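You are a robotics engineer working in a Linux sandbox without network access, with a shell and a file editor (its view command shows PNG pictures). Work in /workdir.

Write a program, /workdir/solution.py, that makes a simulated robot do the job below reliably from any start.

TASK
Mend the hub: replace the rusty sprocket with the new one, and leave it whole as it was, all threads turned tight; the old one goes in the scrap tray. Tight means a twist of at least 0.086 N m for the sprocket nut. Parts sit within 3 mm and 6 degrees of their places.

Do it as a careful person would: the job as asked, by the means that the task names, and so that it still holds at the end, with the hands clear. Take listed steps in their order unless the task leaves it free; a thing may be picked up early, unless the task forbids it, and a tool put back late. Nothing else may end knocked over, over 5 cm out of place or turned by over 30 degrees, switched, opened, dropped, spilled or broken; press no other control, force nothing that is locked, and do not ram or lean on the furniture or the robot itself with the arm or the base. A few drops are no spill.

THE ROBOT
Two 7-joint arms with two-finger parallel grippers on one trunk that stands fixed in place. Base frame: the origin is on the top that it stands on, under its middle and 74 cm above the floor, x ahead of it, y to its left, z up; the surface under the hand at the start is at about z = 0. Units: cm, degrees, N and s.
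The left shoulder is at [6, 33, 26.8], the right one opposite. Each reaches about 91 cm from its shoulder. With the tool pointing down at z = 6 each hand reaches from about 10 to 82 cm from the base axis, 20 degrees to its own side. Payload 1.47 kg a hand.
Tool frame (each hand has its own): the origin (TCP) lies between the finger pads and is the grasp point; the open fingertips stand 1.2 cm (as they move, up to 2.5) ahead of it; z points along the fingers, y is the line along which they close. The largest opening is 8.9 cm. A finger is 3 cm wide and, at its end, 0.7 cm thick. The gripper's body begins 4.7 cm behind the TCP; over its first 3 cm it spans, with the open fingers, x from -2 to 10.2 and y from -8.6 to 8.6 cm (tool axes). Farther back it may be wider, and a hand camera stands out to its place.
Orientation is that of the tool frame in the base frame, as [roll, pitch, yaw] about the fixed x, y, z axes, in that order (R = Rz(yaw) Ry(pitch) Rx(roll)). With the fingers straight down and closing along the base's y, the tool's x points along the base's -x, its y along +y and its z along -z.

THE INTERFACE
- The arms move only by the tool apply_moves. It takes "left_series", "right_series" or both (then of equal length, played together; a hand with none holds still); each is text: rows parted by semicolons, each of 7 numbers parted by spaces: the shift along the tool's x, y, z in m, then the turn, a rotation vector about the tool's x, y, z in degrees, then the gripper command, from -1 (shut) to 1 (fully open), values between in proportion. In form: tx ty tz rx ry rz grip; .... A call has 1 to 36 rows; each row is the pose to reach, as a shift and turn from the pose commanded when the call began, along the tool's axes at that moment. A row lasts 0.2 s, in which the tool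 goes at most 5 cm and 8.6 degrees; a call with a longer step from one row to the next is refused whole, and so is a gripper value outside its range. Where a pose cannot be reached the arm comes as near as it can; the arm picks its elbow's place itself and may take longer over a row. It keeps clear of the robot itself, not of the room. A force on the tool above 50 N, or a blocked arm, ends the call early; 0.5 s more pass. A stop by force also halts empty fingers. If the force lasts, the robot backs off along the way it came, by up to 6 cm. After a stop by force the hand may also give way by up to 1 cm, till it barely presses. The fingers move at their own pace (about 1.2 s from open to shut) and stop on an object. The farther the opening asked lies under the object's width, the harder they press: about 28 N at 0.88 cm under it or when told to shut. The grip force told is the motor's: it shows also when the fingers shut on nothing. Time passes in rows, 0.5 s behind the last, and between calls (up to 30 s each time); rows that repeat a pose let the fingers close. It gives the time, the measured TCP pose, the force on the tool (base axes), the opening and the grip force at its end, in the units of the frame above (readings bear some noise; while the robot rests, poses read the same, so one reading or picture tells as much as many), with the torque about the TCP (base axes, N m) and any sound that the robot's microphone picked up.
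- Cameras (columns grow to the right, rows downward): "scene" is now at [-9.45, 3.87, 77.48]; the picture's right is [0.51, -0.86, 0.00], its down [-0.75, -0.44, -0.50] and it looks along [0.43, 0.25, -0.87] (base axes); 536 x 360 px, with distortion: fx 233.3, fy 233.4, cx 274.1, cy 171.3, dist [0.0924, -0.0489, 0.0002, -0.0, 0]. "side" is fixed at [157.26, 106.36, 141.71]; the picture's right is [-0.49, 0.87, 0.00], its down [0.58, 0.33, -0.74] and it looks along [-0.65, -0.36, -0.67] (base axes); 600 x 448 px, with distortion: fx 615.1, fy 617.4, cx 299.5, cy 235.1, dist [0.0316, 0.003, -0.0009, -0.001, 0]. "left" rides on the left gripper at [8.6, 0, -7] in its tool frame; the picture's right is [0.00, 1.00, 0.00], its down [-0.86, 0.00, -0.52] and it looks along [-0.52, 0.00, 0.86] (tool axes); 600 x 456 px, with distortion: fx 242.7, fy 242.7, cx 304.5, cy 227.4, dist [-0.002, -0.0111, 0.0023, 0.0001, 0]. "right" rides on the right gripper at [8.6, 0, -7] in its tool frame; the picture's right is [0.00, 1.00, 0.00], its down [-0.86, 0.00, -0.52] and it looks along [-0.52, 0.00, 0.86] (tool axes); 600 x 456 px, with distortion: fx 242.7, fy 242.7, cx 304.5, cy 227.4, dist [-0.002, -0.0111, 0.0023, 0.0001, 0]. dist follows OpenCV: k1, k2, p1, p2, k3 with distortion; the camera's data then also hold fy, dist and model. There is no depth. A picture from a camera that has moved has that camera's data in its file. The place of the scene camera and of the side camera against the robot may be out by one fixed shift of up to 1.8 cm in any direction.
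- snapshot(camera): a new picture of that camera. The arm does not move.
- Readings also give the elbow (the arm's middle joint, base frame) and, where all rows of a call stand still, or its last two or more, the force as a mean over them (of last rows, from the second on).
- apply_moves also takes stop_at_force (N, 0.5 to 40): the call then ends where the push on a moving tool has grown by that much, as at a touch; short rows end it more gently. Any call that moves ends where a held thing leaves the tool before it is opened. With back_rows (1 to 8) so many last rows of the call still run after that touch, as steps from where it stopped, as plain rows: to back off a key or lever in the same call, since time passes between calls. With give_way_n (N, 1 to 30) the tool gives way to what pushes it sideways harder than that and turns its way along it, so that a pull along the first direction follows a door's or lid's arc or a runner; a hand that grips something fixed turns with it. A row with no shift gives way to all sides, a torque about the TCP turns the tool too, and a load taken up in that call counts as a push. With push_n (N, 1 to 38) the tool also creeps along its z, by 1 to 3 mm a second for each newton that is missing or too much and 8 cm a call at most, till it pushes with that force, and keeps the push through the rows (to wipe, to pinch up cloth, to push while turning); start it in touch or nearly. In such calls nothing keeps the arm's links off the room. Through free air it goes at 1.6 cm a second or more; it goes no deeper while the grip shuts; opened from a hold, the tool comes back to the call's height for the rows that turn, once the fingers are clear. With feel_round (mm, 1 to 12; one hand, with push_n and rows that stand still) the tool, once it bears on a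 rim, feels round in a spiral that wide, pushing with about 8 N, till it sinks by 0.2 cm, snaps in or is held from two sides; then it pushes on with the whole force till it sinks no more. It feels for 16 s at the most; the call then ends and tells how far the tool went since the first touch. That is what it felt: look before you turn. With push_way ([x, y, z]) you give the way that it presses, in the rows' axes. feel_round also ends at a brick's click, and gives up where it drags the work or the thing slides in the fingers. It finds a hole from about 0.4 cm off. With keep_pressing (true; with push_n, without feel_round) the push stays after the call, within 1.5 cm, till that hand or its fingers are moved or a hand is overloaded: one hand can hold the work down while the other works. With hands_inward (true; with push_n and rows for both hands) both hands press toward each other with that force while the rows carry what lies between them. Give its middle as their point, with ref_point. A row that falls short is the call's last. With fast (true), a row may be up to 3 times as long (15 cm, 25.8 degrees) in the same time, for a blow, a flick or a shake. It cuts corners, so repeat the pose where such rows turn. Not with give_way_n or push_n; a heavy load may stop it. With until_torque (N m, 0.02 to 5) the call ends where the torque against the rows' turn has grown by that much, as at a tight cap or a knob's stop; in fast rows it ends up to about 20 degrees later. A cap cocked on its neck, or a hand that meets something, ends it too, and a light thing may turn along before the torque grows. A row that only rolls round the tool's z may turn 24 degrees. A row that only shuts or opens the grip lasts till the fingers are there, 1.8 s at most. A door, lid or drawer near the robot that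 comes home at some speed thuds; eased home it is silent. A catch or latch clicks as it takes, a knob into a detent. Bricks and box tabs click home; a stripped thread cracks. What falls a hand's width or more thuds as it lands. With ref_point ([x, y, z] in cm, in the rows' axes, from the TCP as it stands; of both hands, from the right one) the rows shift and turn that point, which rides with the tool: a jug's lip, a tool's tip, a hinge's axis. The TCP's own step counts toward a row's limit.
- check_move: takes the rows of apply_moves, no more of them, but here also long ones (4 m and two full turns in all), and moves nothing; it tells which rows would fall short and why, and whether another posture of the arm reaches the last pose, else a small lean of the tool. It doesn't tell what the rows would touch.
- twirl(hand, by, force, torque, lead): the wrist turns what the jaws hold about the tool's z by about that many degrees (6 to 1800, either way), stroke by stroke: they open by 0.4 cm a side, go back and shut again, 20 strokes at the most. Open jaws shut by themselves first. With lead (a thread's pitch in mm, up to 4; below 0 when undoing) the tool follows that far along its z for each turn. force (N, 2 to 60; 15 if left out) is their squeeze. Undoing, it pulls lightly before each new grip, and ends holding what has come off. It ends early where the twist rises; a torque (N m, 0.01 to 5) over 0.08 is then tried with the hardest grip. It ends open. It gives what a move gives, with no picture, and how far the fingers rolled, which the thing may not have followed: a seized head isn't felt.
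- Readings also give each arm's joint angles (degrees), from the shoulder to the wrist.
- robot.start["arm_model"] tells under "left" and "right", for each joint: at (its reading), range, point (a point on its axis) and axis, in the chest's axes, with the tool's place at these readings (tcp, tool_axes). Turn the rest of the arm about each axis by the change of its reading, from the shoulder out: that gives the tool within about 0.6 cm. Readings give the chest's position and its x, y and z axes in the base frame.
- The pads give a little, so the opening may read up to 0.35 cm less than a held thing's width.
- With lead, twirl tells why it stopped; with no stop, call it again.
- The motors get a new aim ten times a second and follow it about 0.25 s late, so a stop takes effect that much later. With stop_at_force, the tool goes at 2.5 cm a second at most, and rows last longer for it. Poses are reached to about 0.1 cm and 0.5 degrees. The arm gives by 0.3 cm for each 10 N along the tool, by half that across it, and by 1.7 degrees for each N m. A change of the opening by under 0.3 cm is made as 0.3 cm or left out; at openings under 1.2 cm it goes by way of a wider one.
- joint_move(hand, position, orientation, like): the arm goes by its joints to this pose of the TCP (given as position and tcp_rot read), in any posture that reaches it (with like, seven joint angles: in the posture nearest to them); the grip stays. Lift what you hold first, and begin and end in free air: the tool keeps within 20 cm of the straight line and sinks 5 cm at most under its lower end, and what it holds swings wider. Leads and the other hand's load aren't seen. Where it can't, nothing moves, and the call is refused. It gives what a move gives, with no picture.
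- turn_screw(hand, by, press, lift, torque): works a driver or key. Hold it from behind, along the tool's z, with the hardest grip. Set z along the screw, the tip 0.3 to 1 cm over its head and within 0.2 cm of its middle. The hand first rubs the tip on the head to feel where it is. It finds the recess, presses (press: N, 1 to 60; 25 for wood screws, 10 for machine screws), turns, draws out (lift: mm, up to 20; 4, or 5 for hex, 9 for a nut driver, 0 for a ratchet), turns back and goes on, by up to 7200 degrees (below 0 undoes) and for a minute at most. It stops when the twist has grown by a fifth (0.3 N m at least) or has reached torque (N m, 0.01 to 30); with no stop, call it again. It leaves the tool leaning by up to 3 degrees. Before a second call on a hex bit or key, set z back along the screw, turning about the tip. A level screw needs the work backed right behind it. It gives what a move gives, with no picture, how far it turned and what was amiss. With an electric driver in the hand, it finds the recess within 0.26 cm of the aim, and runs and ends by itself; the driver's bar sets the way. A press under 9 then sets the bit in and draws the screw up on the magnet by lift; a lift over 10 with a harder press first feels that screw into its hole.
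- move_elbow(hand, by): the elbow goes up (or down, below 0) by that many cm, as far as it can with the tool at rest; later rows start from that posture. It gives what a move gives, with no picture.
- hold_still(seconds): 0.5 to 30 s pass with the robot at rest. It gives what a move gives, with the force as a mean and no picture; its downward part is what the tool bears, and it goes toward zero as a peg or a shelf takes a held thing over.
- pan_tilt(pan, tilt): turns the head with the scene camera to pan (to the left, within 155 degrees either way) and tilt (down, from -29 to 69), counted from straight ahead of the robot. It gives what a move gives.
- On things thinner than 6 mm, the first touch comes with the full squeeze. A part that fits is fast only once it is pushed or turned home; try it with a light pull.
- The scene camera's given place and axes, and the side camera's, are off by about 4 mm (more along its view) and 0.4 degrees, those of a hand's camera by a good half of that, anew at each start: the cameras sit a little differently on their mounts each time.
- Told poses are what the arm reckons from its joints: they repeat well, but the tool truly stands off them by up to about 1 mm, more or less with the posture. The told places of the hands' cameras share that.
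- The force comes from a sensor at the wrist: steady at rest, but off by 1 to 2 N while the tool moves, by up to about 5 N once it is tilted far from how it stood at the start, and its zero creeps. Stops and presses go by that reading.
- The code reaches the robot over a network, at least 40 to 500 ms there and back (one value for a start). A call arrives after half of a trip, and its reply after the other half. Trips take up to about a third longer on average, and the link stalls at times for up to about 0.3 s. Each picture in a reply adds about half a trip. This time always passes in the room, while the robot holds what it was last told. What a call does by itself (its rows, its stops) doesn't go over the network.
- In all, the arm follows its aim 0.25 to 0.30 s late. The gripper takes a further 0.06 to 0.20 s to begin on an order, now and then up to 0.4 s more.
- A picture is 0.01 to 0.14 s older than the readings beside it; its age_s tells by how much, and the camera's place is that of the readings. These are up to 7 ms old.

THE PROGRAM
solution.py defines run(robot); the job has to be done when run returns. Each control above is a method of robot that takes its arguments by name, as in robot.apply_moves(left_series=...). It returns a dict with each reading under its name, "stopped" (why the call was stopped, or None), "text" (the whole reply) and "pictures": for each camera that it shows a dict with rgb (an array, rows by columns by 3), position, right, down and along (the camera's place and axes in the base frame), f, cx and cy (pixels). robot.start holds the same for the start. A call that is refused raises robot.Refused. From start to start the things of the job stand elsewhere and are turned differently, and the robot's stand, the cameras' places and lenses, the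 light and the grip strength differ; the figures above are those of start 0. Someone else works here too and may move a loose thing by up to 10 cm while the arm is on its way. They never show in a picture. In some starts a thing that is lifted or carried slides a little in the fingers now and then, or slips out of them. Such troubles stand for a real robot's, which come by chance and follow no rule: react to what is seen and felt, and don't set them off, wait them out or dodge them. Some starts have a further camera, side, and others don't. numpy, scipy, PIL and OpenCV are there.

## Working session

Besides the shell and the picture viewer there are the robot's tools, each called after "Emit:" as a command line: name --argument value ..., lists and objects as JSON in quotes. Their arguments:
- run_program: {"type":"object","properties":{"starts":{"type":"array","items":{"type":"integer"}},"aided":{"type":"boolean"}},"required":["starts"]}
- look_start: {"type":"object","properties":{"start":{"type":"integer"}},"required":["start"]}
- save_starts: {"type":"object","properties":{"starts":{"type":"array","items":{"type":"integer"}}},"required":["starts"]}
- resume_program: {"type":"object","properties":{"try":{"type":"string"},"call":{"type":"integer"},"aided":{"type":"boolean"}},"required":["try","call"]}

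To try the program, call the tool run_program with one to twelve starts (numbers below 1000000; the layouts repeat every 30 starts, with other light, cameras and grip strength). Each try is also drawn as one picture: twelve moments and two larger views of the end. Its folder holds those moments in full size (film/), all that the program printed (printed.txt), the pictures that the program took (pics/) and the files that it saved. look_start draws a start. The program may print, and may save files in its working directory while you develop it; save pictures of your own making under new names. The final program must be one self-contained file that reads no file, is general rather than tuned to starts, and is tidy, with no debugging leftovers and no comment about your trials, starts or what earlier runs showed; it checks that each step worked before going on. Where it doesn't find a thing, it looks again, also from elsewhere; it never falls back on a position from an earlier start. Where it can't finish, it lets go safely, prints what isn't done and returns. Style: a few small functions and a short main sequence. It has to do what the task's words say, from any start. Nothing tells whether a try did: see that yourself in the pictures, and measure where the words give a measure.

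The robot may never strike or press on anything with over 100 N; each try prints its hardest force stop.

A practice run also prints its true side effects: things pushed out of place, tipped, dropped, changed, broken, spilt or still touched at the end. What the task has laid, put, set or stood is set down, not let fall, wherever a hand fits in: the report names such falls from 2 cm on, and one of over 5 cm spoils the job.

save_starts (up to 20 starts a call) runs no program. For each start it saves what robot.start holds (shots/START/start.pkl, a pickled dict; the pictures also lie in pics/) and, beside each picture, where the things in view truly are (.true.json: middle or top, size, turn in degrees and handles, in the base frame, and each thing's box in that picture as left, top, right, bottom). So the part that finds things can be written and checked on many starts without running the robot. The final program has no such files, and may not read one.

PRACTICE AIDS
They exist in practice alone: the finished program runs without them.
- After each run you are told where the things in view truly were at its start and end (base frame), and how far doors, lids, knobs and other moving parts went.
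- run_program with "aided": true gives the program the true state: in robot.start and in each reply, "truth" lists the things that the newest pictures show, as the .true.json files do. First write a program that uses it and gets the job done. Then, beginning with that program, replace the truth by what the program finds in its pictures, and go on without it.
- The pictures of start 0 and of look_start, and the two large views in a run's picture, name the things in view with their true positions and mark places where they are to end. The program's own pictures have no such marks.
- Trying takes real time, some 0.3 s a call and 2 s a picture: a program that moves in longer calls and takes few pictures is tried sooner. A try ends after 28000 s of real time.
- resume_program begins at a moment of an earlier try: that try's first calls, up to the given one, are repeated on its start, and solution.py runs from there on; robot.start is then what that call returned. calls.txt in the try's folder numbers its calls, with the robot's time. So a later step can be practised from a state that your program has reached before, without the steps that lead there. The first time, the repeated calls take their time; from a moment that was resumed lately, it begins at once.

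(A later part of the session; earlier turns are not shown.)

View /workdir/o.png

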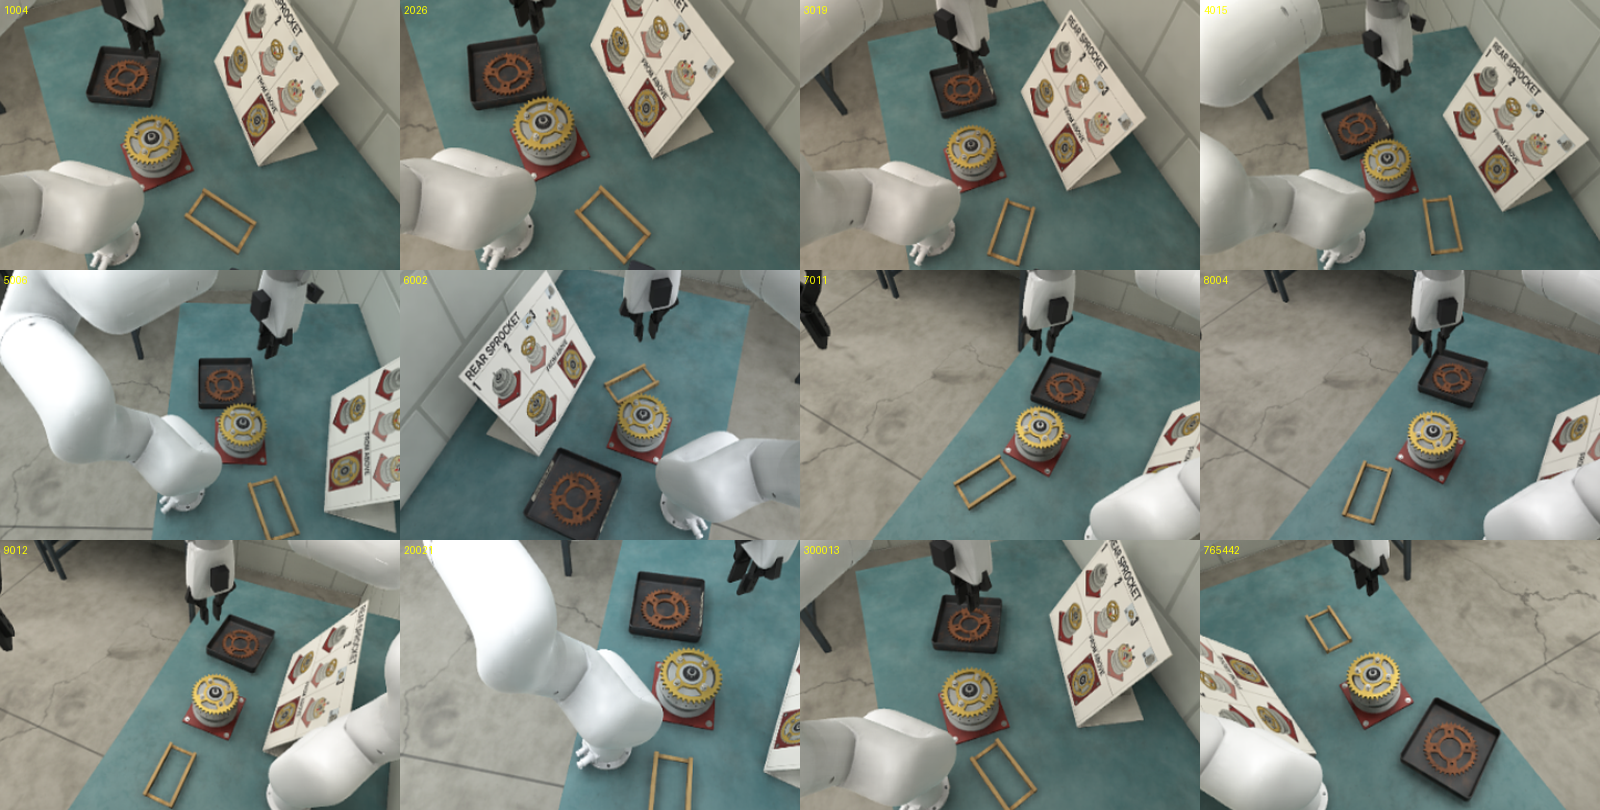

